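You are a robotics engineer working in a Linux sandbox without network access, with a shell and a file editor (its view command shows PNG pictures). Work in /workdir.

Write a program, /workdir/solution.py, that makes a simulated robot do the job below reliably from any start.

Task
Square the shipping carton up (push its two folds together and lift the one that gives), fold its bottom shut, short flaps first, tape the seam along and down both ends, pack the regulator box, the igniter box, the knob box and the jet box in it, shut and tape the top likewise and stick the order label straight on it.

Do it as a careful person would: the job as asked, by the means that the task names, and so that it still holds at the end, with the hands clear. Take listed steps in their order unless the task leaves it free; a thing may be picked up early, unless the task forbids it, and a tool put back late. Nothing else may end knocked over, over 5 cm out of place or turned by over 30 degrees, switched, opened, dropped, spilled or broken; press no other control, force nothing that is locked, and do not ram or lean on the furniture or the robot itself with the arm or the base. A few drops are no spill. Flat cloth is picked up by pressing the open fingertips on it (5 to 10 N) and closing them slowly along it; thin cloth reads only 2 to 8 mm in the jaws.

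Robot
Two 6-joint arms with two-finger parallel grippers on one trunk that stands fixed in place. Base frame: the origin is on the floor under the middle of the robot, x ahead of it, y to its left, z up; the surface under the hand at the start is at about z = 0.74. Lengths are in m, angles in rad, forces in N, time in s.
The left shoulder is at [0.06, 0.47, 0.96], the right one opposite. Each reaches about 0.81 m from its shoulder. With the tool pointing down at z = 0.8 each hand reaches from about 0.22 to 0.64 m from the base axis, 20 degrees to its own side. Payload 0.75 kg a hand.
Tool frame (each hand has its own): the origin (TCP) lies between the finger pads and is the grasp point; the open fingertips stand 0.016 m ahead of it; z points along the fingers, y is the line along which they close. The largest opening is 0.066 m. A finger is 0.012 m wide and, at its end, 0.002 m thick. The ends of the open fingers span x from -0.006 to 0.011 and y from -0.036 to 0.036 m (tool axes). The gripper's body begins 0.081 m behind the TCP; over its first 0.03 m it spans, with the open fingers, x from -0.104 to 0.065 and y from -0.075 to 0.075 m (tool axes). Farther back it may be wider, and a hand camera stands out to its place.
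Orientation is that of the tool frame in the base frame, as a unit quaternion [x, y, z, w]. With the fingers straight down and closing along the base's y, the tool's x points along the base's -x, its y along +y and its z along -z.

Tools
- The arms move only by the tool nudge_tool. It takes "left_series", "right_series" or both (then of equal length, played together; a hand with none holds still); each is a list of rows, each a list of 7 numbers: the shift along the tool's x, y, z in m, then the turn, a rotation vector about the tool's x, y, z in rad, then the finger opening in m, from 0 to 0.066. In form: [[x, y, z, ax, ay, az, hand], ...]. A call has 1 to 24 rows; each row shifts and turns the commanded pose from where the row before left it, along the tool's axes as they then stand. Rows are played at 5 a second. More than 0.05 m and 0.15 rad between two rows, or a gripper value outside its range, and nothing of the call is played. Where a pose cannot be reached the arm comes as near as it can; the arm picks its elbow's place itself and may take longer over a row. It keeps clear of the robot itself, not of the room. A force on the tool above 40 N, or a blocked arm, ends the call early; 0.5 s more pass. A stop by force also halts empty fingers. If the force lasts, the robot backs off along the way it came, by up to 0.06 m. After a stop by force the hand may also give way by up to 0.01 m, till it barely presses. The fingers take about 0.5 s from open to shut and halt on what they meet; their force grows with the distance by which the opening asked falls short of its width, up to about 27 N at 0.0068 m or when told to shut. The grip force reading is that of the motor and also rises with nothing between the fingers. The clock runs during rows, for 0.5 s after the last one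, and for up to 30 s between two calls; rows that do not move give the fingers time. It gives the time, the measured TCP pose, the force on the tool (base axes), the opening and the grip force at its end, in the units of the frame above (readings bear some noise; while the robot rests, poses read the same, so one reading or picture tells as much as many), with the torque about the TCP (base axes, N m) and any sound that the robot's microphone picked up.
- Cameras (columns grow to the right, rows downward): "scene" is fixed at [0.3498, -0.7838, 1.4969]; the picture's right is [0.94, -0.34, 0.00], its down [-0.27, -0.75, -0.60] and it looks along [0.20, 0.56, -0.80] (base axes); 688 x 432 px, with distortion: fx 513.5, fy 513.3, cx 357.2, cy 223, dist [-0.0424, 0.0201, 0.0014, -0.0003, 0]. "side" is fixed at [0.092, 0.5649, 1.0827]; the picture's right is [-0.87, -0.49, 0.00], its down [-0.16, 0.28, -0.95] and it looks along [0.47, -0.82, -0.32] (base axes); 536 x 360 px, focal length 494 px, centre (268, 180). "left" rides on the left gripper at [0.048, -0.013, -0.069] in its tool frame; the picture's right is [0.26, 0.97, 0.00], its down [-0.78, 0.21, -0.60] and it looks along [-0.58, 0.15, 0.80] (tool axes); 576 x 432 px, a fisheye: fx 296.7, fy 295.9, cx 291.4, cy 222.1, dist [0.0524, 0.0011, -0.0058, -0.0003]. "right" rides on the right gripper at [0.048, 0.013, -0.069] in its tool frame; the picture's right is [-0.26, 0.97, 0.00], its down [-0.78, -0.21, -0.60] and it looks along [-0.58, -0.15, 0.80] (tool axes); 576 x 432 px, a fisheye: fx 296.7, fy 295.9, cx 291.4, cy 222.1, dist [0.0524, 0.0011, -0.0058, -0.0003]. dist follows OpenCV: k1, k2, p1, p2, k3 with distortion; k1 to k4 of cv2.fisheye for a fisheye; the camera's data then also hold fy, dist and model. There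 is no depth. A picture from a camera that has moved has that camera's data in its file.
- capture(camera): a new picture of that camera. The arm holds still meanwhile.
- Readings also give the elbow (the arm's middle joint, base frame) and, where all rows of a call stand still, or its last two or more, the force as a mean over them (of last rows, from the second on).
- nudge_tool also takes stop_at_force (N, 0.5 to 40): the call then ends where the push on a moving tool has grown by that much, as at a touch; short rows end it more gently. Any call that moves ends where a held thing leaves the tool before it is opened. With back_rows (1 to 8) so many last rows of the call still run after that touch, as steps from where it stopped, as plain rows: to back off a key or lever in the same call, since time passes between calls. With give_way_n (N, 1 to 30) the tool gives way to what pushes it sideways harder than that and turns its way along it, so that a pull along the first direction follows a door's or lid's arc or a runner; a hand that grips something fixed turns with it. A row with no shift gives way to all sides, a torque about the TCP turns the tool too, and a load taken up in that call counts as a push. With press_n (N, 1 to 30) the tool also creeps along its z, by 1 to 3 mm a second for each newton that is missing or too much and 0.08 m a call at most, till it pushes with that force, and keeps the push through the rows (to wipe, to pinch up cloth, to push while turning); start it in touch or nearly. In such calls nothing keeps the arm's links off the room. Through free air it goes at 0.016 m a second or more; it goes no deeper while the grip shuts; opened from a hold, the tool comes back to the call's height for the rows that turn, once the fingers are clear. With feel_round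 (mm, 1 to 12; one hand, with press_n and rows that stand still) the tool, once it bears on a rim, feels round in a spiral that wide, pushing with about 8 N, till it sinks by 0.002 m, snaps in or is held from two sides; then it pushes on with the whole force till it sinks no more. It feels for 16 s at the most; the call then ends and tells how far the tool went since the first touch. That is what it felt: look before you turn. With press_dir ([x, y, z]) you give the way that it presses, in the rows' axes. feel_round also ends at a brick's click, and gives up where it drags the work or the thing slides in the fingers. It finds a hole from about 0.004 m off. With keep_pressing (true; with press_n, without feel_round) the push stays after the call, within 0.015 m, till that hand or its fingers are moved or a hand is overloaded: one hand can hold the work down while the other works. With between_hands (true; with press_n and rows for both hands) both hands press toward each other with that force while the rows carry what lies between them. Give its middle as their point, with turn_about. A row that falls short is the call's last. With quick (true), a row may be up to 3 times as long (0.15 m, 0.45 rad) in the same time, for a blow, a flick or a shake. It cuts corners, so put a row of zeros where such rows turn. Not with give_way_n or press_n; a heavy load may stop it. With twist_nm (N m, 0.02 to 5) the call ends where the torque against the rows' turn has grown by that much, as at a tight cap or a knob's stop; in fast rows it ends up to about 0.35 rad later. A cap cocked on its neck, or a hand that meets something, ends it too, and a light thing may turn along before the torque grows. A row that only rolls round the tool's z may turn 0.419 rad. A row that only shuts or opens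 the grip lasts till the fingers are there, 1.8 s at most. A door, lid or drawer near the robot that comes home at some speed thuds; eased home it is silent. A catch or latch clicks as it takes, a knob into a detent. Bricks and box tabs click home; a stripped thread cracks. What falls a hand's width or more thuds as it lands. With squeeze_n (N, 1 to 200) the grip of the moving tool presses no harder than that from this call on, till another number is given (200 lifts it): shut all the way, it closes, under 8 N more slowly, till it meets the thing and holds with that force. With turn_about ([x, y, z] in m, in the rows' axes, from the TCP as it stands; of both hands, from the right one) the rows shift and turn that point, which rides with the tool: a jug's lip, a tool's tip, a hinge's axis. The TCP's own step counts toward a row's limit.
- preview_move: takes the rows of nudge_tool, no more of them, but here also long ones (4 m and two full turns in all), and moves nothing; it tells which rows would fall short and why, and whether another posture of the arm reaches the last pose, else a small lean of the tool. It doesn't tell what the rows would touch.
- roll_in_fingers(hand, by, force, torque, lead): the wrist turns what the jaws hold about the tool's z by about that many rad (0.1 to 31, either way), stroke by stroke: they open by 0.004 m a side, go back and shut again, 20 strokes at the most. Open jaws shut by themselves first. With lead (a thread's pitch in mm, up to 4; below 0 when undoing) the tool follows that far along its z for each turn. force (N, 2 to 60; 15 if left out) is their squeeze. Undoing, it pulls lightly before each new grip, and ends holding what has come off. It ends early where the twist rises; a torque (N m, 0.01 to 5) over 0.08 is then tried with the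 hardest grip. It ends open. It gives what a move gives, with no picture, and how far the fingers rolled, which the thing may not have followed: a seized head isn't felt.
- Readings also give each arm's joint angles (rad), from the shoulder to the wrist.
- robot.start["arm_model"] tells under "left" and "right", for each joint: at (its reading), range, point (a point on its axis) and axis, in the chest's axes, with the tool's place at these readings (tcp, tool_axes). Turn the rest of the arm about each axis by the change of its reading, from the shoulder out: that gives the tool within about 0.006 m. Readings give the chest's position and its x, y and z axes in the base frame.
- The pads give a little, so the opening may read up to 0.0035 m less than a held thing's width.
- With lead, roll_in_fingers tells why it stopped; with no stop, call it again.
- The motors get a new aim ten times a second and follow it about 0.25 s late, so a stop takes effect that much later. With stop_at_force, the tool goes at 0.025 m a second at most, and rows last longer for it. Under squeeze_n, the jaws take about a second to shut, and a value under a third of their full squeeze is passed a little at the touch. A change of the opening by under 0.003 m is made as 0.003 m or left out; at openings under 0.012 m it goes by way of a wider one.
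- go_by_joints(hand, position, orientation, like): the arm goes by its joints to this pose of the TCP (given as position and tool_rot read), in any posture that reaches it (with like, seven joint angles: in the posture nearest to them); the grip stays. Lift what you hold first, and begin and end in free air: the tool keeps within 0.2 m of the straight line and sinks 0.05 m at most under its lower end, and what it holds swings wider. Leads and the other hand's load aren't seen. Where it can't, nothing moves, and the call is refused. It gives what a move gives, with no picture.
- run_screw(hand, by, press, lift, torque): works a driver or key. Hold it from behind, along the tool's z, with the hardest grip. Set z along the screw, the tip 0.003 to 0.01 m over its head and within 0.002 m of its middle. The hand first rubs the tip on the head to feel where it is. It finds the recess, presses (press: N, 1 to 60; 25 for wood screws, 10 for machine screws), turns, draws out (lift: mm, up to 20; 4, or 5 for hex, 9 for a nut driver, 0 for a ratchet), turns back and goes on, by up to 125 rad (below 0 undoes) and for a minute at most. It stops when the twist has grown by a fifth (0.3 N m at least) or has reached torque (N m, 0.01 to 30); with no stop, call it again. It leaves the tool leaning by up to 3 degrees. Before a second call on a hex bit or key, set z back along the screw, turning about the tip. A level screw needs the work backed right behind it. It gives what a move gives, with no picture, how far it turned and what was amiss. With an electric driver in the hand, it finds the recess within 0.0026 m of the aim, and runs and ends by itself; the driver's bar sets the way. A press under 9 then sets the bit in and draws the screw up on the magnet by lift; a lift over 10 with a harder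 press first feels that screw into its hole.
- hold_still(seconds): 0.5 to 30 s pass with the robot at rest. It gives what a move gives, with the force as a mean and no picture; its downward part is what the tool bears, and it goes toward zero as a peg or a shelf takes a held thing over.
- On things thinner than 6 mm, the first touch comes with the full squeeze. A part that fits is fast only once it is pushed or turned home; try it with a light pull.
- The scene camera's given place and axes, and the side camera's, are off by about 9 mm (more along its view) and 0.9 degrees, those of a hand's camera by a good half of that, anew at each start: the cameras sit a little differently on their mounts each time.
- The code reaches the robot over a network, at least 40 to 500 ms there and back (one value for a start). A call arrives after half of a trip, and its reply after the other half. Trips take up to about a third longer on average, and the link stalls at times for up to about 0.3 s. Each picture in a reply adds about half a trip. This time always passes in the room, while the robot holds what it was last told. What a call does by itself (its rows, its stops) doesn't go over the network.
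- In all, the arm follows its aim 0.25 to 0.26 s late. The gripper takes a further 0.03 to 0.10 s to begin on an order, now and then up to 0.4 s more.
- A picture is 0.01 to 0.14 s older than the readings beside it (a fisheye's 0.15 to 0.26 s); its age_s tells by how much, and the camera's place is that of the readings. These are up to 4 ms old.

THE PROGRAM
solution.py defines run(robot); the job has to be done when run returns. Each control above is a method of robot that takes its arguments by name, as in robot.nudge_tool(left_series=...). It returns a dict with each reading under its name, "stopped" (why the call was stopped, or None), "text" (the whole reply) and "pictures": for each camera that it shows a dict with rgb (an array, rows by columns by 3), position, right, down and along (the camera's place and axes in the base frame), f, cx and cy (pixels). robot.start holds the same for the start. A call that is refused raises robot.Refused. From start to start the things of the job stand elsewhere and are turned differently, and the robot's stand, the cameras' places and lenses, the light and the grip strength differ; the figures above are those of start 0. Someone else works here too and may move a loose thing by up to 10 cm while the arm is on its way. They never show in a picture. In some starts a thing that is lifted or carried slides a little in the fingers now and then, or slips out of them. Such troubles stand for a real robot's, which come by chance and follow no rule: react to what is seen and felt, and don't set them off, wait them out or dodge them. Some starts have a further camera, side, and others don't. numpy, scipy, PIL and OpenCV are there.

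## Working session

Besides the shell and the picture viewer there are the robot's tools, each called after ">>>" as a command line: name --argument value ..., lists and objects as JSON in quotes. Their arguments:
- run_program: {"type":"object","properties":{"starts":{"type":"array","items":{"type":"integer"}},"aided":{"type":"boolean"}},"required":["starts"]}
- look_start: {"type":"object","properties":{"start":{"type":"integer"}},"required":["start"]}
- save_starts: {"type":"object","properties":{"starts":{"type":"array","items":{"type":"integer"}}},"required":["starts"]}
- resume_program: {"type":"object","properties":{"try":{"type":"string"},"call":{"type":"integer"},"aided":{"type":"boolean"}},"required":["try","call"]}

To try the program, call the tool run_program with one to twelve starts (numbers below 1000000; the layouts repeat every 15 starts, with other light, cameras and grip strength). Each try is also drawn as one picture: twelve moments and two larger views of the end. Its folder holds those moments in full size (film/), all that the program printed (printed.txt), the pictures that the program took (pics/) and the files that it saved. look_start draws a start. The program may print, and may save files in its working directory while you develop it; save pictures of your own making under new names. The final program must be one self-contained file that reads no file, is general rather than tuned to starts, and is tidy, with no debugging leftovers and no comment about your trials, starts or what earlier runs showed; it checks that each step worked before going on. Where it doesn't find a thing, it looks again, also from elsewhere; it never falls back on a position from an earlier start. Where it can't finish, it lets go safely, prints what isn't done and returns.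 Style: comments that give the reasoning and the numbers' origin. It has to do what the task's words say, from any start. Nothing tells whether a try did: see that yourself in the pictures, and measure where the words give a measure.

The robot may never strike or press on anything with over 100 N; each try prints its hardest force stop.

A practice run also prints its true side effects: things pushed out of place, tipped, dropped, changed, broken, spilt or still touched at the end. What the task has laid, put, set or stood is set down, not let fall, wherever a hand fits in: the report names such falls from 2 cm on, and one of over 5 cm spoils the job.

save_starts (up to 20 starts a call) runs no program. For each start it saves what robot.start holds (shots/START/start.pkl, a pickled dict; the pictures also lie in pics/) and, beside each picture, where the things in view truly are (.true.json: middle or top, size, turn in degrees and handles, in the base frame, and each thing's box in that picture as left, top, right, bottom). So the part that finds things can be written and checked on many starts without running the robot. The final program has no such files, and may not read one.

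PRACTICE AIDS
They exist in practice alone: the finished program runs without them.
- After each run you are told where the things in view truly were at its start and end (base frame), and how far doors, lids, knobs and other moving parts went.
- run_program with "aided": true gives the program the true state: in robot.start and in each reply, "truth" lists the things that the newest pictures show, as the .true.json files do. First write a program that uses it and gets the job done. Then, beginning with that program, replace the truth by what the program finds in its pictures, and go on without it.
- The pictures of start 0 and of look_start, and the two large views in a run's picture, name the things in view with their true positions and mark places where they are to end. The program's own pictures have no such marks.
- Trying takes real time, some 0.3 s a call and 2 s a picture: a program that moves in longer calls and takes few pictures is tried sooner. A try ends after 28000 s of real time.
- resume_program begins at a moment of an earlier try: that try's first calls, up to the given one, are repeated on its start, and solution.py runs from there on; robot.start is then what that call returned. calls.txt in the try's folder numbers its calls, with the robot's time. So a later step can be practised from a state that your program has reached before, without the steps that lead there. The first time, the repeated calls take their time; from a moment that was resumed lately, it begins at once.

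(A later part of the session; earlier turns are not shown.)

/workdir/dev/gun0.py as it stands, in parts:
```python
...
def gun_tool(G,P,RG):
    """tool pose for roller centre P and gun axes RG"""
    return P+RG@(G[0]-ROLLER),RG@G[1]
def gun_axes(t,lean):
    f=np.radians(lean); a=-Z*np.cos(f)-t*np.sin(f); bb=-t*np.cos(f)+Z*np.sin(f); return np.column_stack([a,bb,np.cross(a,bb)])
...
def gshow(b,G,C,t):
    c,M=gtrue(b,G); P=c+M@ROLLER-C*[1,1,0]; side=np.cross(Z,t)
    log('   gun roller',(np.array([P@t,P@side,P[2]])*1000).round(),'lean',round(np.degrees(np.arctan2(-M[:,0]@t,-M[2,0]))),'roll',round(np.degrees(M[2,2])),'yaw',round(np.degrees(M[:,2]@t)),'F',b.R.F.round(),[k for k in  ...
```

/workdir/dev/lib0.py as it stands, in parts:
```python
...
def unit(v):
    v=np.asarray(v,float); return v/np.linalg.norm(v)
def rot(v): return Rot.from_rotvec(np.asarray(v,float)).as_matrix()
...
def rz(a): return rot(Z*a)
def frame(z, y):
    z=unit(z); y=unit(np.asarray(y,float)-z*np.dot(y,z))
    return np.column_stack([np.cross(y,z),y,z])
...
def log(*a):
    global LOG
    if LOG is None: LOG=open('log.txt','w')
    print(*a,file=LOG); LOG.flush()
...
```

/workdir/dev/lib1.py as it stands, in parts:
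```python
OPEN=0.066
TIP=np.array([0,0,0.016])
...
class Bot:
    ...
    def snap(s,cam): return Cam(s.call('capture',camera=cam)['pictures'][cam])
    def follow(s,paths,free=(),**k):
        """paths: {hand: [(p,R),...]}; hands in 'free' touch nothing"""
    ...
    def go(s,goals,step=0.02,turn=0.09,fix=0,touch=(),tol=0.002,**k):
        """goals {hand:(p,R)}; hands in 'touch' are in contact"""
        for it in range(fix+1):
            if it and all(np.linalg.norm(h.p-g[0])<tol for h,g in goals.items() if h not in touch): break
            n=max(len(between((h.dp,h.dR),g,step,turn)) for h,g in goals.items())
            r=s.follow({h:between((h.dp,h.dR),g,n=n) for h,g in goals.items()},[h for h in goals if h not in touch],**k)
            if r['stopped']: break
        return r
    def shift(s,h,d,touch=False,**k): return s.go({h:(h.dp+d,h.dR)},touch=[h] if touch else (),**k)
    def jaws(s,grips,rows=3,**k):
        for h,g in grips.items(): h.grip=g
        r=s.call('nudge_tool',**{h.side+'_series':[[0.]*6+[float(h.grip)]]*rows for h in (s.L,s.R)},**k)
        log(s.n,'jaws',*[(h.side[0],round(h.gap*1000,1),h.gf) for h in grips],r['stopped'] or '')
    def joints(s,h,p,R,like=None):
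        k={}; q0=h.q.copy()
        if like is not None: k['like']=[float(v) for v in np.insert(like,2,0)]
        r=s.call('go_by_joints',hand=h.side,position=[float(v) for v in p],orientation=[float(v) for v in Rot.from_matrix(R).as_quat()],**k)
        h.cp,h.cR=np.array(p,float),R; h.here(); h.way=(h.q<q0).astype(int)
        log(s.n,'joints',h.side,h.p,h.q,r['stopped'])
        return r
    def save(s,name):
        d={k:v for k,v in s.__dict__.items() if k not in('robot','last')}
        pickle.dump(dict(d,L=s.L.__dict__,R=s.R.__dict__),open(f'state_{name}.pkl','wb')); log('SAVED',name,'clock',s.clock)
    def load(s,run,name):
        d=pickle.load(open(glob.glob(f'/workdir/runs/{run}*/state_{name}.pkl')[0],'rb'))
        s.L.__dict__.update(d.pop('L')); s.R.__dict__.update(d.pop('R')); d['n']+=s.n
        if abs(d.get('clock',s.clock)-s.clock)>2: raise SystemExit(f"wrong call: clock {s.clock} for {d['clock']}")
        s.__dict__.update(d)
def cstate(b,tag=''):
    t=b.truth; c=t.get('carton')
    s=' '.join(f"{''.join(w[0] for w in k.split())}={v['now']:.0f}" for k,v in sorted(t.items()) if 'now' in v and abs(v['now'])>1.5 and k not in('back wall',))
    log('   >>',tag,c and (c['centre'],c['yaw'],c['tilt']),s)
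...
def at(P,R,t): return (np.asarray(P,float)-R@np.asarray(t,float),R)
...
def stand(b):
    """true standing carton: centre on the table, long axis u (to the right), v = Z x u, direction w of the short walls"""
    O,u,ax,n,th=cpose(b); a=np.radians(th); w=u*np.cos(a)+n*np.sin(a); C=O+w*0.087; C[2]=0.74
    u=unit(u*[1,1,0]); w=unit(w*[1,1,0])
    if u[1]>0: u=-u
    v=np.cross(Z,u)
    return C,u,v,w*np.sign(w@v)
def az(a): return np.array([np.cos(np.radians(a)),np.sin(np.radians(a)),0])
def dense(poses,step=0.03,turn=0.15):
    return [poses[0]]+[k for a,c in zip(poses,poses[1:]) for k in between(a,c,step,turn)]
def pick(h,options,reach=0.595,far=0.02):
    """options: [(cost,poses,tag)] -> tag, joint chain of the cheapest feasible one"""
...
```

```bash
cd /workdir; cat dev/lib1.py dev/gun0.py
```

```text
OPEN=0.066
TIP=np.array([0,0,0.016])
def band(side,q):
    p,R,e,w=fk(side,q,True); r=lambda a:np.hypot(*(a-SH[side])[:2]); load=(r(p)+r(w))/2
    mid=np.array([0,0.2+3.2*(load-0.39),-0.1,0,0.15,0]); half=np.array([0.17,1.0+1.4*(load-0.39),0.45,0.2,0.25,0.22])
    return np.radians(np.array([mid-half,mid+half]))
def between(a,b,step=0.02,turn=0.09,n=None):
    (p0,R0),(p,R)=a,b; p=np.asarray(p,float); w=rotvec(R0.T@R)
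    if n is None: n=max(1,int(np.ceil(np.linalg.norm(p-p0)/step)),int(np.ceil(np.linalg.norm(w)/turn)))
    return [(p0+(p-p0)*i/n,R0@rot(w*i/n)) for i in range(1,n+1)]
class Hand:
    def __init__(s,side): s.side=side; s.way=np.zeros(6,int); s.grip=OPEN
    def read(s,r):
        k=s.side
        s.p=np.array(r[k+'_position']); s.R=Rot.from_quat(r[k+'_tool_rot']).as_matrix()
        s.F=np.array(r.get(k+'_mean force',r[k+'_contact_force'])); s.M=np.array(r[k+'_moment']); s.gap=r[k+'_finger_gap']; s.gf=r[k+'_gripper_force']
        s.q=np.delete(r[k+'_joint angles'],2); q=s.near(s.p,s.R,s.q)
        if q is not None and np.abs(q-s.q).max()<0.01: s.q=q
    def near(s,p,R,q0=None):
        q0=s.q if q0 is None else q0
        c=ik(s.side,np.asarray(p,float),R)
        return min(c,key=lambda q:np.abs(q-q0).sum()) if c else None
    def here(s): s.dp,s.dR,s.qd=s.p.copy(),s.R.copy(),s.q.copy()
    def sync(s): s.cp,s.cR=s.p.copy(),s.R.copy(); s.here()
    def settle(s,q0):
        """after a move in free air: joints that moved lie at the edge of their friction band"""
        qc=s.near(s.cp,s.cR); B=band(s.side,s.q)
        if qc is not None:
            e=np.clip(s.q-qc,B[0],B[1]); edge=B[s.way,np.arange(6)]
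            e=np.where((s.q-q0)*(1-2*s.way)>0.006,edge,e)
            s.cp,s.cR=fk(s.side,s.q-e)
        s.here()
    def commands(s,path):
        out=[]; p0,R0=s.cp,s.cR; bad=None
        for p,R in path:
            qd=s.near(p,R,s.qd)
            if qd is None: bad=p; pc,Rc=p,R
            else:
                if np.abs(qd-s.qd).max()>0.6: log('JUMP',s.side,qd,s.qd)
                d=qd-s.qd; m=np.abs(d)>0.0015; s.way=np.where(m,(d<0).astype(int),s.way); s.qd=np.where(m,qd,s.qd)
                pc,Rc=fk(s.side,qd-band(s.side,qd)[s.way,np.arange(6)])
            n=np.linalg.norm(pc-p0)
            if n>0.049: pc=p0+(pc-p0)*0.049/n
            w=rotvec(R0.T@Rc); n=np.linalg.norm(w)
            if n>0.148: Rc=R0@rot(w*0.148/n)
            out.append((pc,Rc)); p0,R0=pc,Rc
        s.dp,s.dR=np.asarray(p,float),R
        if bad is not None: log('UNREACHABLE',s.side,bad)
        return out
class Bot:
    def __init__(s,robot):
        s.robot=robot; s.n=0; s.L=Hand('left'); s.R=Hand('right'); s.truth={}; s.mem={}
        r=robot.start
        if 'left_position' not in r: r=robot.hold_still(seconds=0.5); s.n+=1
        s.take(r)
        for h in (s.L,s.R): h.sync()
    def take(s,r):
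        if 'left_position' in r: s.L.read(r); s.R.read(r); s.clock=r['clock']
        if 'truth' in r: s.truth={t['name'].replace('shipping carton ','').replace('shipping ',''):t for t in r['truth']}
        s.last=r
    def call(s,name,**k):
        r=getattr(s.robot,name)(**k); s.n+=1; s.take(r); return r
    def snap(s,cam): return Cam(s.call('capture',camera=cam)['pictures'][cam])
    def follow(s,paths,free=(),**k):
        """paths: {hand: [(p,R),...]}; hands in 'free' touch nothing"""
        n=max(len(v) for v in paths.values())+1
        cmd={h:h.commands(v+[v[-1]]*(n-len(v))) for h,v in paths.items()}
        q0={h:h.q.copy() for h in paths}
        for i in range(0,n,24):
            a={}; ends={}; m=min(24,n-i)
            for h in (s.L,s.R):
                p0,R0=h.cp,h.cR; rows=[]
                for p,R in (cmd[h][i:i+24] if h in cmd else [(p0,R0)]*m):
                    rows.append([*map(float,R0.T@(p-p0)),*map(float,rotvec(R0.T@R)),float(h.grip)] if h in cmd else [0.]*6+[float(h.grip)]); p0,R0=p,R
                a[h.side+'_series']=rows; ends[h]=(h.cp,p0,R0)
            r=s.call('nudge_tool',**a,**k)
            for h in paths: h.cp,h.cR=ends[h][1:]
            extra=[l[:150] for l in r['text'].split('\n') if not l.startswith(('left_','right_','chest','clock','left joints','right joints','stops so'))]
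            if r['stopped']: break
        for h in paths: log(s.n,h.side[0],h.p.round(3),'miss',((h.p-h.dp)*1000).round(),np.degrees(rotvec(h.R@h.dR.T)).round(),'F',h.F.round(),'g',round(h.gap*1000,1),*extra); extra=[]
        if r['stopped']:
            for h in (s.L,s.R):
                if "row's line" in r['text']:
                    if h not in cmd: continue
                    j=min(int(re.search(r'in row (\d+)',r['text']).group(1))-1+i,n-1)
                    p0=ends[h][0] if j==i else cmd[h][j-1][0]; d=cmd[h][j][0]-p0
                    h.cp=p0+d*((h.p-p0)@d)/(d@d) if d@d>1e-10 else p0; h.cR=cmd[h][j][1]; h.here()
                else: h.sync()
        else:
            for h in free: h.settle(q0[h])
        return r
    def go(s,goals,step=0.02,turn=0.09,fix=0,touch=(),tol=0.002,**k):
        """goals {hand:(p,R)}; hands in 'touch' are in contact"""
        for it in range(fix+1):
            if it and all(np.linalg.norm(h.p-g[0])<tol for h,g in goals.items() if h not in touch): break
            n=max(len(between((h.dp,h.dR),g,step,turn)) for h,g in goals.items())
            r=s.follow({h:between((h.dp,h.dR),g,n=n) for h,g in goals.items()},[h for h in goals if h not in touch],**k)
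            if r['stopped']: break
        return r
    def shift(s,h,d,touch=False,**k): return s.go({h:(h.dp+d,h.dR)},touch=[h] if touch else (),**k)
    def jaws(s,grips,rows=3,**k):
        for h,g in grips.items(): h.grip=g
        r=s.call('nudge_tool',**{h.side+'_series':[[0.]*6+[float(h.grip)]]*rows for h in (s.L,s.R)},**k)
        log(s.n,'jaws',*[(h.side[0],round(h.gap*1000,1),h.gf) for h in grips],r['stopped'] or '')
    def joints(s,h,p,R,like=None):
        k={}; q0=h.q.copy()
        if like is not None: k['like']=[float(v) for v in np.insert(like,2,0)]
        r=s.call('go_by_joints',hand=h.side,position=[float(v) for v in p],orientation=[float(v) for v in Rot.from_matrix(R).as_quat()],**k)
        h.cp,h.cR=np.array(p,float),R; h.here(); h.way=(h.q<q0).astype(int)
        log(s.n,'joints',h.side,h.p,h.q,r['stopped'])
        return r
    def save(s,name):
        d={k:v for k,v in s.__dict__.items() if k not in('robot','last')}
        pickle.dump(dict(d,L=s.L.__dict__,R=s.R.__dict__),open(f'state_{name}.pkl','wb')); log('SAVED',name,'clock',s.clock)
    def load(s,run,name):
        d=pickle.load(open(glob.glob(f'/workdir/runs/{run}*/state_{name}.pkl')[0],'rb'))
        s.L.__dict__.update(d.pop('L')); s.R.__dict__.update(d.pop('R')); d['n']+=s.n
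        if abs(d.get('clock',s.clock)-s.clock)>2: raise SystemExit(f"wrong call: clock {s.clock} for {d['clock']}")
        s.__dict__.update(d)
def cstate(b,tag=''):
    t=b.truth; c=t.get('carton')
    s=' '.join(f"{''.join(w[0] for w in k.split())}={v['now']:.0f}" for k,v in sorted(t.items()) if 'now' in v and abs(v['now'])>1.5 and k not in('back wall',))
    log('   >>',tag,c and (c['centre'],c['yaw'],c['tilt']),s)
def aim(side,cam,target,up):
    al=unit(np.array(target)-cam); dn=unit(-np.array(up,float)+al*np.dot(up,al))
    C=np.column_stack([np.cross(dn,al),dn,al]); U,_,V=np.linalg.svd(CAMR[side]); R=C@(U@V).T
    return np.array(cam)-R@CAMP[side],R
def at(P,R,t): return (np.asarray(P,float)-R@np.asarray(t,float),R)
def cframe(b):
    c=b.truth['carton']; a=np.radians(c['yaw']); u=np.array([np.cos(a),np.sin(a),0]); return np.array([*c['centre'][:2],0.74]),u,np.cross(Z,u)
def wall(b):
    for k in('left wall','right wall'):
        if k in b.truth: return b.truth[k]['now']
    return 180-b.truth['back wall']['now']
def chain(side,poses,margin=0.05):
    """joint paths that run through all poses without a jump"""
    out=[]
    for q in ik(side,*poses[0]):
        qs=[q]
        for p,R in poses[1:]:
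            c=ik(side,p,R)
            if not c: break
            q=min(c,key=lambda k:np.abs(k-q).sum())
            if np.abs(q-qs[-1]).max()>0.9: break
            qs.append(q)
        else:
            if np.all(np.array(qs)>LIM[:,0]+margin) and np.all(np.array(qs)<LIM[:,1]-margin): out.append(np.array(qs))
    return out
def cpose(b):
    """true carton: front wall centre, axes u, v (to the top), n (inward), wall angle"""
    t=b.truth; v=u=None
    for k in('left wall','right wall','back wall'):
        if k in t: v=-unit(t[k]['axis'])
    for k,s in(('front bottom flap',-1),('front top flap',1),('back bottom flap',1),('back top flap',-1)):
        if k in t: u=s*unit(t[k]['axis'])
    u=unit(u-v*(u@v)); return np.array(t['carton']['centre']),u,v,np.cross(u,v),wall(b)
def stand(b):
    """true standing carton: centre on the table, long axis u (to the right), v = Z x u, direction w of the short walls"""
    O,u,ax,n,th=cpose(b); a=np.radians(th); w=u*np.cos(a)+n*np.sin(a); C=O+w*0.087; C[2]=0.74
    u=unit(u*[1,1,0]); w=unit(w*[1,1,0])
    if u[1]>0: u=-u
    v=np.cross(Z,u)
    return C,u,v,w*np.sign(w@v)
def az(a): return np.array([np.cos(np.radians(a)),np.sin(np.radians(a)),0])
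def dense(poses,step=0.03,turn=0.15):
    return [poses[0]]+[k for a,c in zip(poses,poses[1:]) for k in between(a,c,step,turn)]
def pick(h,options,reach=0.595,far=0.02):
    """options: [(cost,poses,tag)] -> tag, joint chain of the cheapest feasible one"""
    best=None
    for cost,poses,tag in options:
        if best and cost>=best[0]: continue
        if max(np.linalg.norm(p-R[:,2]*TOOL-SH[h.side]) for p,R in poses)>reach: continue
        for ch in chain(h.side,dense(poses)):
            c=cost+far*np.abs(ch[0]-h.q).sum()+0.5*(ch[0][4]<0)
            if not best or c<best[0]: best=(c,tag,ch)
    if not best: raise SystemExit('no posture for '+h.side)
    log('pick',h.side,best[1],best[2][0].round(1),best[2][-1].round(1)); return best[1],best[2]
ROLLER=np.array([0.142,-0.038,0.0])
def gun_grip(tilt=35,a=-0.06,c=-0.004,flip=True):
    t=np.radians(tilt); return np.array([a,-0.02,c]),frame([np.sin(t),0,-np.cos(t)],[0,-1 if flip else 1,0])
def gun_tool(G,P,RG):
    """tool pose for roller centre P and gun axes RG"""
    return P+RG@(G[0]-ROLLER),RG@G[1]
def gun_axes(t,lean):
    f=np.radians(lean); a=-Z*np.cos(f)-t*np.sin(f); bb=-t*np.cos(f)+Z*np.sin(f); return np.column_stack([a,bb,np.cross(a,bb)])
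def look(b,h,cam,target,up=(0,0,-1)):
    p,R=aim(h.side,np.array(cam,float),target,up); return p,R
def gstate(b,P,RG):
    g=b.truth.get('red tape gun'); 
    if g: log('   gun',g['centre'],g['foot_top_z'],'err',((np.array(g['centre'])-(P-RG@ROLLER))*1000).round(),[k for k in b.truth if 'tape' in k and 'gun' not in k])
from scipy.optimize import least_squares
def gtrue(b,G):
    g=b.truth['red tape gun']; R0=b.R.R@G[1].T; c=np.array(g['centre']); hv=np.array(g['handles'][0])-c
    def res(w):
        M=rot(w)@R0; return np.r_[(M@[-0.0932,-0.0181,0]-hv)*1000,(np.degrees(np.arccos(M[2,2]))-g['tilt'])*2,(M[:,1]-R0[:,1])*30]
    return c,rot(least_squares(res,np.zeros(3)).x)@R0
def regrip(b,G):
    c,M=gtrue(b,G); return M.T@(b.R.p-c),M.T@b.R.R
def gshow(b,G,C,t):
    c,M=gtrue(b,G); P=c+M@ROLLER-C*[1,1,0]; side=np.cross(Z,t)
    log('   gun roller',(np.array([P@t,P@side,P[2]])*1000).round(),'lean',round(np.degrees(np.arctan2(-M[:,0]@t,-M[2,0]))),'roll',round(np.degrees(M[2,2])),'yaw',round(np.degrees(M[:,2]@t)),'F',b.R.F.round(),[k for k in b.truth if 'tape' in k and 'gun' not in k],re.findall(r'.*(?:sound|hear|micro).*',b.last['text']))
```

```bash
cd /workdir; cat dev/e23.py dev/e24.py; ls runs/041_start8/pics | tail -30
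```

```text
def carry(b,C1,psi):
    L,R=b.L,b.R; C,u,v,w=stand(b); M=rz(np.radians(psi)-np.arctan2(-u[1],-u[0])); C1=np.array([*C1,0.74]); R.grip=0.05
    def path(be,k):
        be=np.radians(be); Rr=frame(-Z*np.cos(be)-u*np.sin(be),v*k); P=C-v*0.087+Z*0.258
        return [(P-Rr[:,2]*0.06+Z*0.02,Rr),(P,Rr),(P+Z*0.015,Rr),(C1+M@(P-C)+Z*0.015,M@Rr),(C1+M@(P-C)-Z*0.002,M@Rr)]
    tag,ch=pick(R,[(be/100,path(be,k),(be,k)) for be in(0,15,30,45) for k in(1,-1)]); p=path(*tag)
    b.joints(R,*p[0],like=ch[0]); b.go({R:p[0]},fix=1); b.go({R:p[1]},fix=1,step=0.01); b.jaws({R:0})
    for k in p[2:]: b.go({R:k},step=0.01,turn=0.06,fix=k is p[-1])
    b.jaws({R:0.04}); b.shift(R,-R.dR[:,2]*0.06+Z*0.02); cstate(b)
def longs(b,zh=0.927):
    L,R=b.L,b.R; C,u,v,w=stand(b); L.grip=R.grip=0.04; S={L:1,R:-1}; E={L:-1,R:1}; sg={}
    def pose(h,f,r=0.062,tau=10,beta=45,out=0.0,e=0.025,g=0.04,k=None):
        s=S[h]; f=np.radians(f); t=np.radians(tau); be=np.radians(beta); k=k or sg[h]
        P=C*[1,1,0]+Z*zh+v*s*0.087+u*E[h]*e+r*(Z*np.cos(f)-s*v*np.sin(f))+out*(s*v*np.cos(f)+Z*np.sin(f))
        return at(P,frame(-v*s*np.sin(t)-(Z*np.cos(be)+u*E[h]*np.sin(be))*np.cos(t),v*s*k),[0,k*g/2,0.016])
    for h in(L,R):
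        sg[h],ch=pick(h,[(0,[pose(h,f,k=k) for f in range(0,91,10)],k) for k in(1,-1) if pose(h,0,k=k)[1][2,0]<0])
        p,Rr=pose(h,0,out=0.012); b.joints(h,p+Z*0.06,Rr,like=ch[0])
    b.go({h:pose(h,0,out=0.012) for h in S},fix=1); cstate(b)
    for f0,f1 in((-8,35),(35,98)):
        b.follow({h:[pose(h,f,r=np.interp(f,[40,90],[0.066,0.053])) for f in np.linspace(f0,f1,int(abs(f1-f0)/4)+2)] for h in S}); cstate(b,f1)
    L.grip=0.066; b.go({L:pose(L,98,r=0.053,g=0.066)},touch=[L],step=0.004); b.go({L:pose(L,98,r=0.053,g=0.066,tau=0)},touch=[L]); cstate(b)
    b.shift(R,-R.dR[:,2]*0.08+Z*0.03); C,u,v,w=stand(b); k=np.sign(L.R[:,1]@v); be=np.radians(50)
    b.go({L:at(C*[1,1,0]+Z*(zh-0.014)+u*0.045,frame(-Z*np.cos(be)+u*np.sin(be),v*k),TIP)},touch=[L],step=0.008); cstate(b)
def fetch(b,Cg,yaw,zt=0.929):
    L,R=b.L,b.R; G=gun_grip(35,-0.04); RG=rz(np.radians(yaw)); p,Rt=Cg+RG@G[0],RG@G[1]; C,u,v,w=stand(b); t=-u
    def raised(e,yw,xy,dz=0):
        e=np.radians(e); return np.array([*xy,0.74+0.193*np.sin(e)+0.025*np.cos(e)+dz]),rz(np.radians(yw))@rot(Y*e)@G[1]
    psi=np.degrees(np.arctan2(t[1],t[0])); xy=np.array([0.43,-0.52])
    lift=[raised(e,yaw,p[:2]+(xy-p[:2])*e/50) for e in range(0,51,5)]
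    swing=[raised(np.interp(y,[110,psi+90],[50,90]),y,xy,np.interp(y,[yaw,yaw+20],[0,0.06])) for y in np.linspace(yaw,psi+90,16)]
    pre=gun_tool(G,C*[1,1,0]-t*0.17+Z*(zt-0.055),gun_axes(t,-30))
    _,ch=pick(R,[(0,[(p+Z*0.14,Rt)]+lift+swing+[pre],0)],reach=0.603)
    b.joints(R,p+Z*0.14,Rt,like=ch[0]); R.grip=0.05
    b.go({R:(p+Z*0.05,Rt)},fix=1); b.snap('right'); b.go({R:(p,Rt)},step=0.01,fix=1); b.jaws({R:0})
    b.follow({R:dense(lift,0.012,0.06)}); log(regrip(b,G)[1][:,2],G[1][:,2])
    b.follow({R:dense(swing,0.02,0.1)},[R]); b.go({R:pre},fix=1); G=b.mem['G']=regrip(b,G); log(G); b.go({R:gun_tool(G,C*[1,1,0]-t*0.16+Z*(zt-0.055),gun_axes(t,-30))},fix=1); gshow(b,G,C,t)
def run(robot):
    b=Bot(robot); b.load('036','a'); L,R=b.L,b.R
    b.go({L:(L.dp+Z*0.08+Y*0.1,L.dR),R:(R.dp+Z*0.08,R.dR)})
    carry(b,(0.425,-0.085),140); longs(b); b.save('a'); b.snap('scene')
    fetch(b,np.array([0.61,-0.595,0.769]),18); b.snap('scene'); b.snap('right'); b.snap('left'); b.save('b')
def run(robot):
    b=Bot(robot); b.load('040','b'); L,R=b.L,b.R; G=b.mem['G']; zt=0.929
    C,u,v,w=stand(b); t=-u
    def mv(*pts,touch=True,**k):
        ps=[(R.dp,R.dR)]+[gun_tool(G,C*[1,1,0]+t*s+Z*(zt+z),gun_axes(t,f)) for s,z,f in pts]
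        b.follow({R:dense(ps,0.006,0.05)[1:]},() if touch else [R],**k); gshow(b,G,C,t); cstate(b,pts[-1])
    mv((-0.14,-0.055,-30)); mv((-0.127,-0.055,-30)); b.snap('left')
    mv((-0.127,-0.03,-30)); mv((-0.127,-0.003,-28)); mv((-0.122,0.006,-26),(-0.11,0.006,-24),(-0.09,0.002,-20)); b.snap('left'); b.snap('scene'); b.save('a')
    b.shift(L,Z*0.05); cstate(b); L.grip=0
    def side(dz,e=0.0): 
        d=unit(t*np.cos(0.9)+v*np.sin(0.9)); be=np.radians(50); return at(C*[1,1,0]+v*0.062+t*e+Z*(zt+dz),frame(-Z*np.cos(be)-d*np.sin(be),np.cross(Z,d)*np.sign(L.R[:,1]@np.cross(Z,d))),TIP)
    b.go({L:side(0.02)},fix=1); b.go({L:side(-0.018)},touch=[L],step=0.006); cstate(b); b.snap('left'); b.save('b')
    mv((-0.04,0.002,0)); mv((0.04,0.002,20)); b.snap('left'); mv((0.11,0.002,42)); b.snap('scene'); b.save('c')
    mv((0.124,0.004,45),(0.132,-0.002,48),(0.13,-0.02,50)); mv((0.13,-0.06,50)); b.snap('scene'); b.save('d')
    mv((0.132,-0.06,35)); mv((0.134,-0.06,20)); b.snap('scene'); mv((0.136,-0.07,10)); mv((0.19,-0.07,10)); b.snap('scene'); b.shift(R,Z*0.1+t*0.02-v*0.1); b.shift(L,Z*0.1); cstate(b); b.snap('left'); b.snap('scene'); b.save('e')
185_left.json
185_left.png
189_left.json
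189_left.png
190_scene.json
190_scene.png
194_left.json
194_left.png
199_left.json
199_left.png
201_scene.json
201_scene.png
204_scene.json
204_scene.png
207_scene.json
207_scene.png
210_scene.json
210_scene.png
213_left.json
213_left.png
214_scene.json
214_scene.png
```

```bash
cd /workdir; cat dev/crop dev/pm dev/lg dev/mont.py; python3 - <<E
import cv2
a=cv2.imread('runs/041_start8/pics/213_left.png'); b=cv2.imread('runs/041_start8/pics/214_scene.png')
print(a.shape,b.shape)
E
dev/mont.py 2 1.2 runs/041_start8/pics/213_left.png runs/041_start8/pics/214_scene.png; cat runs/041_start8/log.txt | cut -c1-190 | head -60
```

```text
#!/usr/bin/env python3
# crop cols scale pattern x0 y0 x1 y1 [n]: cropped montage of the last run's pictures
import sys,glob,re,cv2,numpy as np,os
cols=int(sys.argv[1]); sc=float(sys.argv[2]); x0,y0,x1,y1=map(int,sys.argv[4:8])
d=os.environ.get('RUN') and glob.glob('/workdir/runs/'+os.environ['RUN']+'*')[0] or sorted(glob.glob('/workdir/runs/*'))[-1]
fs=[f for f in sorted(glob.glob(d+'/pics/*.png')) if '/000_' not in f and re.search(sys.argv[3],os.path.basename(f))]
if len(sys.argv)>8: fs=fs[-int(sys.argv[8]):]
ims=[]
for f in fs:
    im=cv2.resize(cv2.imread(f)[y0:y1,x0:x1],None,fx=sc,fy=sc,interpolation=cv2.INTER_CUBIC); cv2.putText(im,os.path.basename(f)[:-4],(2,12),0,0.4,(255,255,0)); ims.append(im)
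while len(ims)%cols: ims.append(ims[0]*0)
m=np.vstack([np.hstack(ims[i:i+cols]) for i in range(0,len(ims),cols)]); cv2.imwrite('/tmp/m.png',m); print(m.shape)
#!/bin/bash
# pm cols scale [pattern]: montage of the last run's own pictures
cd /workdir/runs; cd $(ls | tail -1); /workdir/dev/mont.py $1 $2 $(ls pics/*.png | grep -v '/000_' | grep -E "${3:-.}" | tail -n ${4:-100})
#!/usr/bin/env python3
import sys,glob,re,os
d=os.environ.get('RUN') and glob.glob('/workdir/runs/'+os.environ['RUN']+'*')[0] or sorted(glob.glob('/workdir/runs/*'))[-1]
calls=[(int(l.split()[0]),float(l.split()[1]),l.split()[3]) for l in open(d+'/calls.txt') if re.match(r'\d+ [\d.]+ s',l)]
for l in open(d+'/log.txt'):
    m=re.match(r'SAVED (\S+) clock ([\d.]+)',l)
    if m: l=f"SAVED {m[1]} {os.path.basename(d)} call {min((c for c in calls if c[2]!='capture'),key=lambda c:abs(c[1]-float(m[2])))[0]}"
    l=re.sub(r' +',' ',l.rstrip()).replace('[ ','[').replace(' ]',']').replace('. ',' ').replace('.]',']').replace('-0 ','0 ').replace('-0]','0]')
    if re.search(sys.argv[1] if len(sys.argv)>1 else '.',l): print(l[:int(sys.argv[2]) if len(sys.argv)>2 else 200])
#!/usr/bin/env python3
import sys,glob,os
from PIL import Image, ImageDraw
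# mont.py cols scale files...
cols=int(sys.argv[1]); sc=float(sys.argv[2]); fs=sys.argv[3:]
ims=[Image.open(f).convert('RGB') for f in fs]
ims=[im.resize((int(im.width*sc),int(im.height*sc)),Image.LANCZOS) for im in ims]
w=max(i.width for i in ims); h=max(i.height for i in ims)
W=Image.new('RGB',(cols*w,((len(ims)+cols-1)//cols)*h))
for j,(im,f) in enumerate(zip(ims,fs)):
    ImageDraw.Draw(im).text((3,3),os.path.basename(f)[:-4],fill=(0,255,255))
    W.paste(im,((j%cols)*w,(j//cols)*h))
W.save('/tmp/m.png'); print(W.size)
(432, 576, 3) (432, 688, 3)
(1650, 518)
112 r [ 0.634 -0.248  1.023] miss [ 2. -3.  0.] [-0. -0. -0.] F [13.  0. -4.] g 21.7
   gun roller [-144.   -0.  873.] lean -30 roll 0 yaw 0 F [13.  0. -4.] [] []
   >> (-0.14, -0.055, -30) ([0.379, -0.15, 0.876], -40.0, 90) bbf=89 fbf=90 lbf=90 lw=88 rbf=90 rw=88
113 r [ 0.628 -0.247  1.025] miss [  6. -10.   2.] [-1. -2. -0.] F [13. -3. -5.] g 21.7 heard: rip
   gun roller [-146.    1.  871.] lean -27 roll -1 yaw 0 F [13. -3. -5.] [] ['heard: rip']
   >> (-0.127, -0.055, -30) ([0.379, -0.15, 0.876], -40.0, 90) bbf=89 fbf=90 lbf=90 lw=88 rbf=90 rw=88
115 r [ 0.628 -0.246  1.048] miss [ 5. -9.  0.] [-1. -2. -0.] F [ 3. -2. -8.] g 22.0
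   gun roller [-145.   -1.  893.] lean -27 roll -1 yaw 1 F [ 3. -2. -8.] [] []
   >> (-0.127, -0.03, -30) ([0.379, -0.15, 0.876], -40.0, 90) bbf=89 fbf=90 lbf=90 lw=88 rbf=90 rw=88
116 r [ 0.622 -0.241  1.084] miss [ 4. -7.  5.] [-1. -1. -1.] F [ 3. -2. -7.] g 22.0 heard: rip
   gun roller [-140.   -1.  928.] lean -26 roll -1 yaw 1 F [ 3. -2. -7.] [] ['heard: rip']
   >> (-0.127, -0.003, -28) ([0.379, -0.15, 0.876], -40.0, 90) bbf=89 fbf=90 lbf=90 lw=88 rbf=90 rw=88
117 r [ 0.572 -0.195  1.104] miss [-1. -0.  7.] [ 0. -0. -1.] F [10.  2. -1.] g 22.0
   gun roller [-93.  -5. 938.] lean -19 roll -1 yaw 1 F [10.  2. -1.] [] []
   >> (-0.09, 0.002, -20) ([0.379, -0.15, 0.876], -40.0, 90) bbf=89 fbf=90 lbf=90 lw=90 rbf=90 rw=90
SAVED a clock 276.9
120 l [ 0.462 -0.107  0.97 ] miss [-1.  1. -3.] [ 0.  0. -0.] F [-1.  0. -3.] g 65.7 heard: rip
   >>  ([0.379, -0.15, 0.876], -40.0, 90) bbf=88 fbf=88 lbf=90 lw=90 rbf=90 rw=90
121 l [ 0.478 -0.027  0.96 ] miss [-1. -0.  1.] [ 0. -0.  0.] F [-9.  6. -1.] g 0.0
122 l [ 0.482 -0.031  0.944] miss [ 4. -4. 23.] [-2. -1.  0.] F [ 2. -2. 13.] g 0.0
   >>  ([0.379, -0.15, 0.876], -40.0, 90) bbf=88 fbf=88 lbf=90 lw=90 rbf=90 rw=90
SAVED b clock 283.6
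124 r [ 0.486 -0.121  1.124] miss [-2.  1.  9.] [ 1. -1. -1.] F [7. 4. 2.] g 21.7
   gun roller [-40.  -7. 944.] lean 1 roll -2 yaw 0 F [7. 4. 2.] [] []
   >> (-0.04, 0.002, 0) ([0.379, -0.15, 0.876], -40.0, 90) bbf=88 fbf=88 lbf=90 lw=90 rbf=90 rw=90
126 r [ 0.377 -0.027  1.122] miss [-1.  2. 10.] [ 0. -2. -0.] F [-3. -8. -1.] g 21.7
   gun roller [ 41. -10. 948.] lean 21 roll -3 yaw 1 F [-3. -8. -1.] [] []
   >> (0.04, 0.002, 20) ([0.379, -0.15, 0.876], -40.0, 90) bbf=88 fbf=88 lbf=90 lw=90 rbf=90 rw=90
128 r [0.277 0.062 1.092] miss [ 0.  3. 10.] [-1. -3.  0.] F [-1. -8.  0.] g 21.7 heard: rip, rip, rip
   gun roller [109. -11. 951.] lean 44 roll -3 yaw 0 F [-1. -8.  0.] [] ['heard: rip, rip, rip']
   >> (0.11, 0.002, 42) ([0.379, -0.15, 0.876], -40.0, 90) bbf=88 fbf=88 lbf=90 lw=90 rbf=90 rw=90
SAVED c clock 300.4
130 r [0.246 0.088 1.043] miss [-0.  3. -2.] [ 0. -1. -1.] F [ 1.  0. -2.] g 21.7
   gun roller [137.  -6. 914.] lean 49 roll -2 yaw 1 F [ 1.  0. -2.] [] []
   >> (0.13, -0.02, 50) ([0.379, -0.15, 0.876], -40.0, 90) bbf=88 fbf=88 lbf=90 lw=90 rbf=90 rw=90
131 r [0.246 0.088 1.002] miss [-0.  3. -2.] [-0. -1. -0.] F [ 1. -2. -2.] g 21.7
   gun roller [137.  -8. 873.] lean 50 roll -2 yaw 0 F [ 1. -2. -2.] [] []
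   >> (0.13, -0.06, 50) ([0.379, -0.15, 0.876], -40.0, 90) bbf=88 fbf=88 lbf=90 lw=90 rbf=90 rw=90
SAVED d clock 306.0
133 r [0.274 0.064 1.029] miss [-1.  3. -3.] [-0. -1. -1.] F [ 0.  9. -6.] g 21.7
   gun roller [138.  -8. 873.] lean 35 roll -2 yaw 0 F [ 0.  9. -6.] [] []
   >> (0.132, -0.06, 35) ([0.379, -0.15, 0.876], -40.0, 90) bbf=88 fbf=88 lbf=90 lw=90 rbf=90 rw=90
134 r [0.3   0.039 1.053] miss [-7.  6.  3.] [ 1. -1. -0.] F [-0.  9. -3.] g 21.7
   gun roller [148.  -7. 878.] lean 19 roll -2 yaw 0 F [-0.  9. -3.] [] []
   >> (0.134, -0.06, 20) ([0.379, -0.15, 0.876], -40.0, 90) bbf=88 fbf=88 lbf=90 lw=90 rbf=90 rw=90
136 r [0.32  0.021 1.064] miss [-11.   8.  19.] [ 3. -1.  0.] F [-4.  9.  4.] g 21.7
   gun roller [159. -10. 884.] lean 8 roll -3 yaw 1 F [-4.  9.  4.] [] []
   >> (0.136, -0.07, 10) ([0.379, -0.15, 0.876], -40.0, 90) bbf=88 fbf=88 lbf=90 lw=90 rbf=90 rw=90
137 r [0.288 0.05  1.044] miss [-1.  2. -0.] [-0. -1. -1.] F [-1. -7. -4.] g 21.7 heard: snap
   gun roller [195.  -5. 866.] lean 10 roll -1 yaw 2 F [-1. -7. -4.] [] ['heard: snap']
   >> (0.19, -0.07, 10) ([0.379, -0.15, 0.876], -40.0, 90) bbf=88 fbf=88 lbf=90 lw=90 rbf=90 rw=90
139 r [ 0.204 -0.01   1.141] miss [-5.  5. -3.] [-1. -1. -1.] F [ 0.  1. -9.] g 21.7
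140 l [ 0.481 -0.025  1.022] miss [2. 2. 1.] [-0.  0.  0.] F [-1. -0. -4.] g 0.0
   >>  ([0.379, -0.15, 0.876], -40.0, 90) bbf=88 fbf=88 lbf=90 lw=90 rbf=90 rw=90
SAVED e clock 320.2
```

View /tmp/m.png

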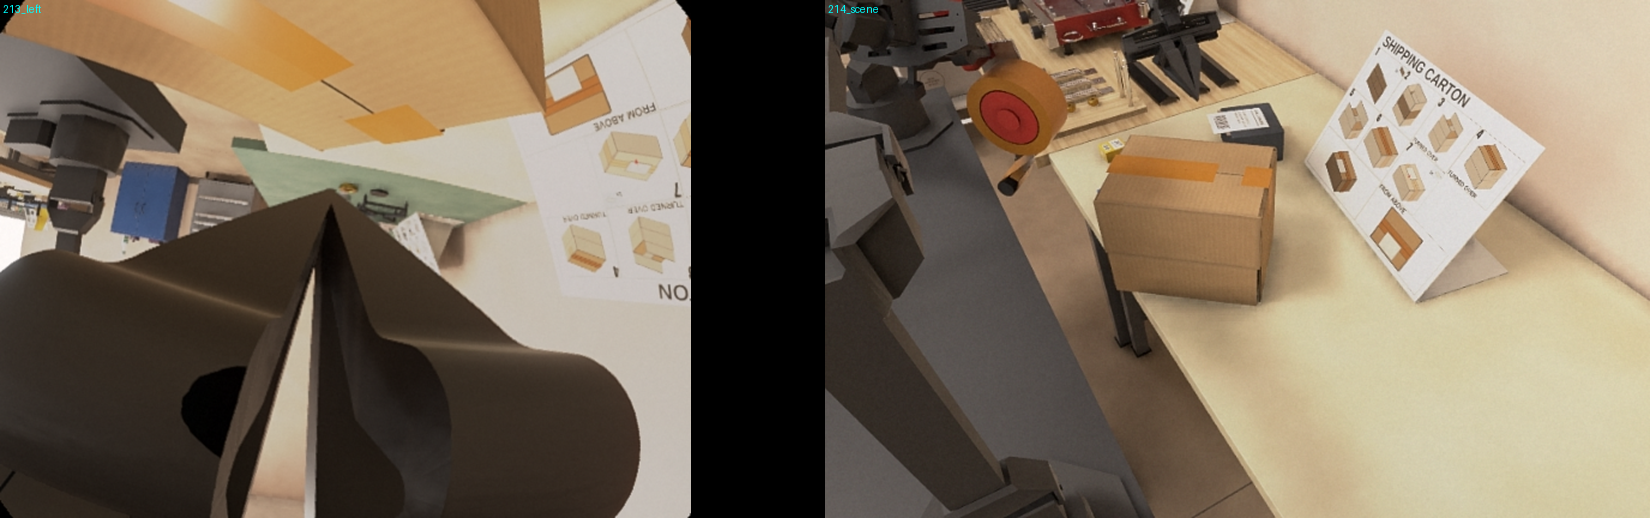

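```bash
cd /workdir/dev; cat > e25.py <<'E'
def stroke(b,C,t,zt,deep=-0.008):
    L,R=b.L,b.R; G=b.mem['G']; v=-np.cross(Z,t)
    def mv(*pts,touch=True,**k):
        ps=[(R.dp,R.dR)]+[gun_tool(G,C*[1,1,0]+t*s+Z*(zt+z),gun_axes(t,f)) for s,z,f in pts]
        b.follow({R:dense(ps,0.006,0.05)[1:]},() if touch else [R],**k); gshow(b,G,C,t); cstate(b,pts[-1])
    mv((-0.14,-0.055,-30),(-0.127,-0.055,-30),(-0.127,-0.003,-28),(-0.122,0.004,-26),(-0.11,0.0,-24),(-0.095,deep,-15),(-0.07,deep,-5)); b.snap('left')
    b.shift(L,Z*0.05); cstate(b); L.grip=0
    def side(dz,e=0.0): 
        d=unit(t*np.cos(0.9)+v*np.sin(0.9)); be=np.radians(50); return at(C*[1,1,0]+v*0.062+t*e+Z*(zt+dz),frame(-Z*np.cos(be)-d*np.sin(be),np.cross(Z,d)*np.sign(L.R[:,1]@np.cross(Z,d))),TIP)
    b.go({L:side(0.02)},fix=1); b.go({L:side(-0.018)},touch=[L],step=0.006); cstate(b)
    mv((-0.04,deep,5),(0.04,deep,20),(0.11,deep,42)); 
    mv((0.124,0.0,45),(0.132,-0.004,48),(0.128,-0.02,50),(0.128,-0.06,50)); 
    mv((0.132,-0.06,35),(0.134,-0.06,20),(0.136,-0.07,10),(0.19,-0.07,10))
    b.shift(L,Z*0.1+v*0.05)
def stow(b,Cg,yaw,t):
    L,R=b.L,b.R; G=b.mem['G']; RG=rz(np.radians(yaw)); p=Cg+RG@G[0]
    def raised(e,yw,xy,dz=0):
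        e=np.radians(e); return np.array([*xy,0.74+0.193*np.sin(e)+0.025*np.cos(e)+dz]),rz(np.radians(yw))@rot(Y*e)@G[1]
    psi=np.degrees(np.arctan2(t[1],t[0])); xy=np.array([0.43,-0.52])
    lift=[raised(e,yaw,p[:2]+(xy-p[:2])*e/50,0.01*(e>0)) for e in range(0,51,5)]
    swing=[raised(np.interp(y,[110,psi+90],[50,90]),y,xy,np.interp(y,[yaw,yaw+20],[0.01,0.06])) for y in np.linspace(yaw,psi+90,16)]
    b.shift(R,Z*0.12); b.go({R:(swing[-1][0]*[1,1,0]+Z*R.dp[2],swing[-1][1])},step=0.03)
    b.follow({R:dense([(R.dp,R.dR)]+swing[::-1],0.02,0.1)[1:]},[R]); log(b.truth.get('red tape gun'))
    b.follow({R:dense(lift[::-1],0.012,0.06)}); log(b.truth.get('red tape gun')); b.snap('scene')
    b.jaws({R:0.05}); b.shift(R,-R.dR[:,2]*0.05+Z*0.08); log(b.truth.get('red tape gun'))
def flip(b,C,t,C1,t1):
    L,R=b.L,b.R; L.grip=R.grip=OPEN; S={L:1,R:-1}; PAD=np.array([0.0025,0,0.0075])
    def pose(h,Cc,psi,rho,gam,out,k):
        t=az(psi); n=-S[h]*t; v=-np.cross(Z,t); f=np.radians(25); d=rot(t*np.radians(rho))@(Z*np.cos(f)+S[h]*v*np.sin(f)); g=np.radians(gam)
        return at(Cc-n*(0.124+0.0085+out),frame(n*np.cos(g)-d*np.sin(g),k*np.cross(n,d)),PAD)
    ps=np.degrees(np.arctan2(t[1],t[0])); p1=np.degrees(np.arctan2(t1[1],t1[0])); A=C*[1,1,0]+Z*0.872; B=C1*[1,1,0]+Z*0.797; M=np.array([0.43,-0.03,0.95]); q=-0.009
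    def path(h,k,w):
        key=[(A+Z*0.06,ps,0,45,0.03),(A,ps,0,45,0.015),(A,ps,0,45,q),(A+Z*0.04,ps,0,45,q),(M,95,0,0,q),(M,95,w*180,0,q),(B+Z*0.05,p1,w*180,-45,q),(B-Z*0.003,p1,w*180,-45,q),(B,p1,w*180,-45,0.025),(B+Z*0.08,p1,w*180,-45,0.06)]
        return [[pose(h,*[np.asarray(x)+(np.asarray(y)-x)*s for x,y in zip(a,c)],k) for s in np.linspace(0,1,n+1)] for a,c,n in zip(key,key[1:],(4,6,5,18,30,20,8,4,4))]
    for w in(1,-1):
        try: ch={h:pick(h,[(0,sum(path(h,k,w),[]),k) for k in(1,-1)]) for h in S}; break
        except SystemExit: pass
    P={h:path(h,ch[h][0],w) for h in S}
    for h in S: p,Rr=P[h][0][0]; b.joints(h,p+Z*0.05,Rr,like=ch[h][1][0])
    b.go({h:P[h][0][0] for h in S}); b.go({h:P[h][0][-1] for h in S},fix=1); cstate(b)
    for i in range(1,9):
        b.follow({h:P[h][i][1:] for h in S},S if i>6 else ()); cstate(b,i)
        if i in(1,3,4,6,8): b.snap('scene')
def run(robot):
    b=Bot(robot); b.load('040','b'); L,R=b.L,b.R
    C,u,v,w=stand(b); t=-u
    stroke(b,C,t,0.929); b.save('a'); stow(b,np.array([0.61,-0.595,0.769]),18,t); b.snap('left'); b.snap('scene'); b.save('b')
    C,u,v,w=stand(b); flip(b,C,-u,np.array([0.425,-0.085,0.74]),az(140)); b.save('c')
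E
./mk lib0.py cam0.py lib1.py gun0.py e25.py
```

```text
(no output)
```

>>> resume_program --try "040_start8" --call 139 --aided true

```text
start 8: the program crashed; ended at 340 s after 24 calls; force stops 0; side effects: none; picture: runs/042_start8/film.png
truly, at the start (base frame, m): shipping carton middle [0.439, -0.166, 0.742], turned -84.0 degrees; regulator box middle [0.401, 0.112, 0.759], turned -75.0 degrees; shipping carton inside top [0.395, -0.171, 0.828], turned -84.0 degrees; igniter box middle [0.501, 0.209, 0.755], turned 177.0 degrees; knob box middle [0.501, 0.091, 0.759], turned -97.0 degrees; jet box middle [0.434, 0.291, 0.753], turned -87.0 degrees; order label middle [0.668, 0.168, 0.815], turned -108.0 degrees; shipping carton left wall middle [0.436, -0.132, 0.749], turned to 2.0 degrees (shut 90.0, open 0.0); shipping carton left bottom flap middle [0.346, -0.14, 0.749], turned to 0.0 degrees (shut 90.0, open 0.0); shipping carton front bottom flap middle [0.346, -0.176, 0.742], turned to 0.0 degrees (shut 90.0, open 0.0); shipping carton left top flap middle [0.525, -0.123, 0.749], turned to 0.0 degrees (shut 90.0, open 0.0); shipping carton back wall middle [0.456, -0.336, 0.752], turned to 178.0 degrees (shut 90.0, open 0.0); shipping carton front top flap middle [0.532, -0.157, 0.742], turned to 0.0 degrees (shut 90.0, open 0.0); shipping carton back bottom flap middle [0.363, -0.345, 0.752], turned to 0.0 degrees (shut 90.0, open 0.0); shipping carton right wall middle [0.459, -0.371, 0.745], turned to 2.0 degrees (shut 90.0, open 0.0); shipping carton right bottom flap middle [0.37, -0.379, 0.745], turned to -0.0 degrees (shut 90.0, open 0.0)
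truly, at the end (base frame, m): shipping carton middle [0.332, -0.114, 0.876], turned -41.0 degrees; regulator box middle [0.395, 0.13, 0.759], turned -80.0 degrees; shipping carton inside top [0.389, -0.048, 0.921], turned -41.0 degrees; igniter box middle [0.501, 0.209, 0.755], turned 177.0 degrees; knob box middle [0.501, 0.091, 0.759], turned -97.0 degrees; jet box middle [0.434, 0.291, 0.753], turned -87.0 degrees; order label middle [0.668, 0.168, 0.815], turned -108.0 degrees; red tape gun middle [0.608, -0.592, 0.769], turned 20.0 degrees; shipping carton back bottom flap middle [0.417, -0.015, 0.927], turned to 90.4 degrees (shut 90.0, open 0.0); shipping carton right bottom flap middle [0.448, -0.099, 0.922], turned to 91.6 degrees (shut 90.0, open 0.0); shipping carton back wall middle [0.445, 0.018, 0.876], turned to 90.0 degrees (shut 90.0, open 0.0); shipping carton front bottom flap middle [0.36, -0.081, 0.927], turned to 90.0 degrees (shut 90.0, open 0.0); shipping carton right wall middle [0.481, -0.128, 0.876], turned to 90.0 degrees (shut 90.0, open 0.0); shipping carton left bottom flap middle [0.329, 0.004, 0.922], turned to 91.5 degrees (shut 90.0, open 0.0); shipping carton back top flap middle [0.445, 0.018, 0.783], turned to 0.5 degrees (shut 90.0, open 0.0); shipping carton left wall middle [0.296, 0.032, 0.876], turned to 90.0 degrees (shut 90.0, open 0.0)
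truly, parts that move: shipping carton left wall turns from 90 (shut) to 0 (open) degrees: 2 at the start, 2 to 90.2 on the way, 90 at the end; shipping carton left bottom flap turns from 90 (shut) to 0 (open) degrees: 0 at the start, 0 to 91.5 on the way, 91.5 at the end; shipping carton front bottom flap turns from 90 (shut) to 0 (open) degrees: 0 at the start, 0 to 90.3 on the way, 90 at the end; shipping carton left top flap turns from 90 (shut) to 0 (open) degrees: 0 at the start, 0 to 0 on the way, 0 at the end; shipping carton back wall turns from 90 (shut) to 0 (open) degrees: 178 at the start, 89.8 to 178 on the way, 90 at the end; shipping carton front top flap turns from 90 (shut) to 0 (open) degrees: 0 at the start, 0 to 0 on the way, 0 at the end; shipping carton back bottom flap turns from 90 (shut) to 0 (open) degrees: 0 at the start, 0 to 90.4 on the way, 90.4 at the end; shipping carton right wall turns from 90 (shut) to 0 (open) degrees: 2 at the start, 2 to 90.2 on the way, 90 at the end
Traceback (most recent call last):
  File "solution.py", line 328, in run
    C,u,v,w=stand(b); flip(b,C,-u,np.array([0.425,-0.085,0.74]),az(140)); b.save('c')
                      ~~~~^^^^^^^^^^^^^^^^^^^^^^^^^^^^^^^^^^^^^^^^^^^^^^
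  File "solution.py", line 318, in flip
    P={h:path(h,ch[h][0],w) for h in S}
                ^^
UnboundLocalError: cannot access local variable 'ch' where it is not associated with a value
```

```bash
cd /workdir; dev/lg '.' 170; dev/pm 2 0.9
```

```text
113 r [0.531 -0.165 1.119] miss [7 -13 16] [-2 -5 0] F [12 -2 2] g 23.2
 gun roller [-122 -3 937] lean 7 roll -2 yaw 0 F [12 -2 2] [] []
 >> (-0.07, -0.008, -5) ([0.37, -0.143, 0.876], -40.0, 90) bbf=89 fbf=90 lbf=90 lw=90 rbf=90 rw=90
115 l [0.461 -0.107 0.971] miss [-2 1 -2] [0 0 0] F [0 1 -3] g 65.7
 >> ([0.332, -0.114, 0.876], -41.0, 90) bbf=89 fbf=90 lbf=90 rbf=90 rw=90
116 l [0.479 -0.026 0.959] miss [0 1 0] [0 0 0] F [-9 6 -1] g 0.0
117 l [0.482 -0.032 0.944] miss [3 -5 22] [-2 -1 1] F [4 -3 15] g 0.0
 >> ([0.332, -0.114, 0.876], -41.0, 90) bbf=89 fbf=90 lbf=90 rbf=90 rw=90
120 r [0.276 0.062 1.079] miss [0 4 7] [-1 -2 0] F [0 -8 -1] g 23.2 heard: rip
 gun roller [97 0 948] lean 49 roll 1 yaw 1 F [0 -8 -1] [] ['heard: rip']
 >> (0.11, -0.008, 42) ([0.332, -0.114, 0.876], -41.0, 90) bbf=90 fbf=90 lbf=90 rbf=90 rw=90
121 r [0.247 0.091 1.026] miss [-1 7 22] [-4 -6 2] F [-1 3 9] g 26.2 heard: rip, rip
 gun roller [99 6 950] lean 69 roll 8 yaw 0 F [-1 3 9] [] ['heard: rip, rip']
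 >> (0.128, -0.06, 50) ([0.332, -0.114, 0.876], -41.0, 90) bbf=90 fbf=90 lbf=90 lw=90 rbf=90 rw=90
123 r [0.308 0.039 1.099] miss [18 -9 54] [-2 -11 4] F [0 7 5] g 28.1 stopped in row 7 (right hand): the arm was blocked; the commanded pose is now the measured one
 gun roller [89 5 947] lean 36 roll 8 yaw -7 F [0 7 5] [] []
 >> (0.19, -0.07, 10) ([0.332, -0.114, 0.876], -41.0, 90) bbf=90 fbf=90 lbf=92 rbf=92 rw=90
124 l [0.515 0.009 1.047] miss [0 2 4] [0 0 0] F [-11 6 -4] g 0.0
SAVED a 042_start8 call 152
125 r [0.307 0.037 1.21] miss [0 -2 -9] [1 2 -1] F [-2 -8 -10] g 21.7 heard: rip, snap
126 r [0.435 -0.531 1.204] miss [5 -11 -7] [2 1 0] F [-4 4 -8] g 21.7
129 r [0.437 -0.519 0.909] miss [7 1 -5] [0 0 0] F [1 0 -2] g 21.7
{'name': 'red tape gun', 'centre': [0.468, -0.491, 0.884], 'size': [0.307, 0.125, 0.058], 'yaw': 19.0, 'tilt': 41, 'foot_top_z': [0.761, 1.007], 'handles': [[0.407, -0.53
130 r [0.574 -0.621 0.764] miss [-1 2 -1] [0 0 0] F [-6 3 0] g 22.0
{'name': 'red tape gun', 'centre': [0.61, -0.591, 0.776], 'size': [0.307, 0.125, 0.058], 'yaw': 19.0, 'tilt': 7, 'foot_top_z': [0.728, 0.824], 'handles': [[0.528, -0.638,
132 jaws ('r', 49.8, 0.1)
133 r [0.549 -0.631 0.891] miss [0 1 4] [1 0 0] F [0 0 -3] g 49.8
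{'name': 'red tape gun', 'centre': [0.608, -0.592, 0.769], 'size': [0.307, 0.125, 0.058], 'yaw': 20.0, 'tilt': 0, 'foot_top_z': [0.74, 0.798], 'handles': [[0.526, -0.641,
SAVED b 042_start8 call 161
pick left -1 [1.1 0 2.2 0.2 0 0.3] [1.1 0.2 2.2 0.1 -0.2 -2.6]
(1238, 776)
```

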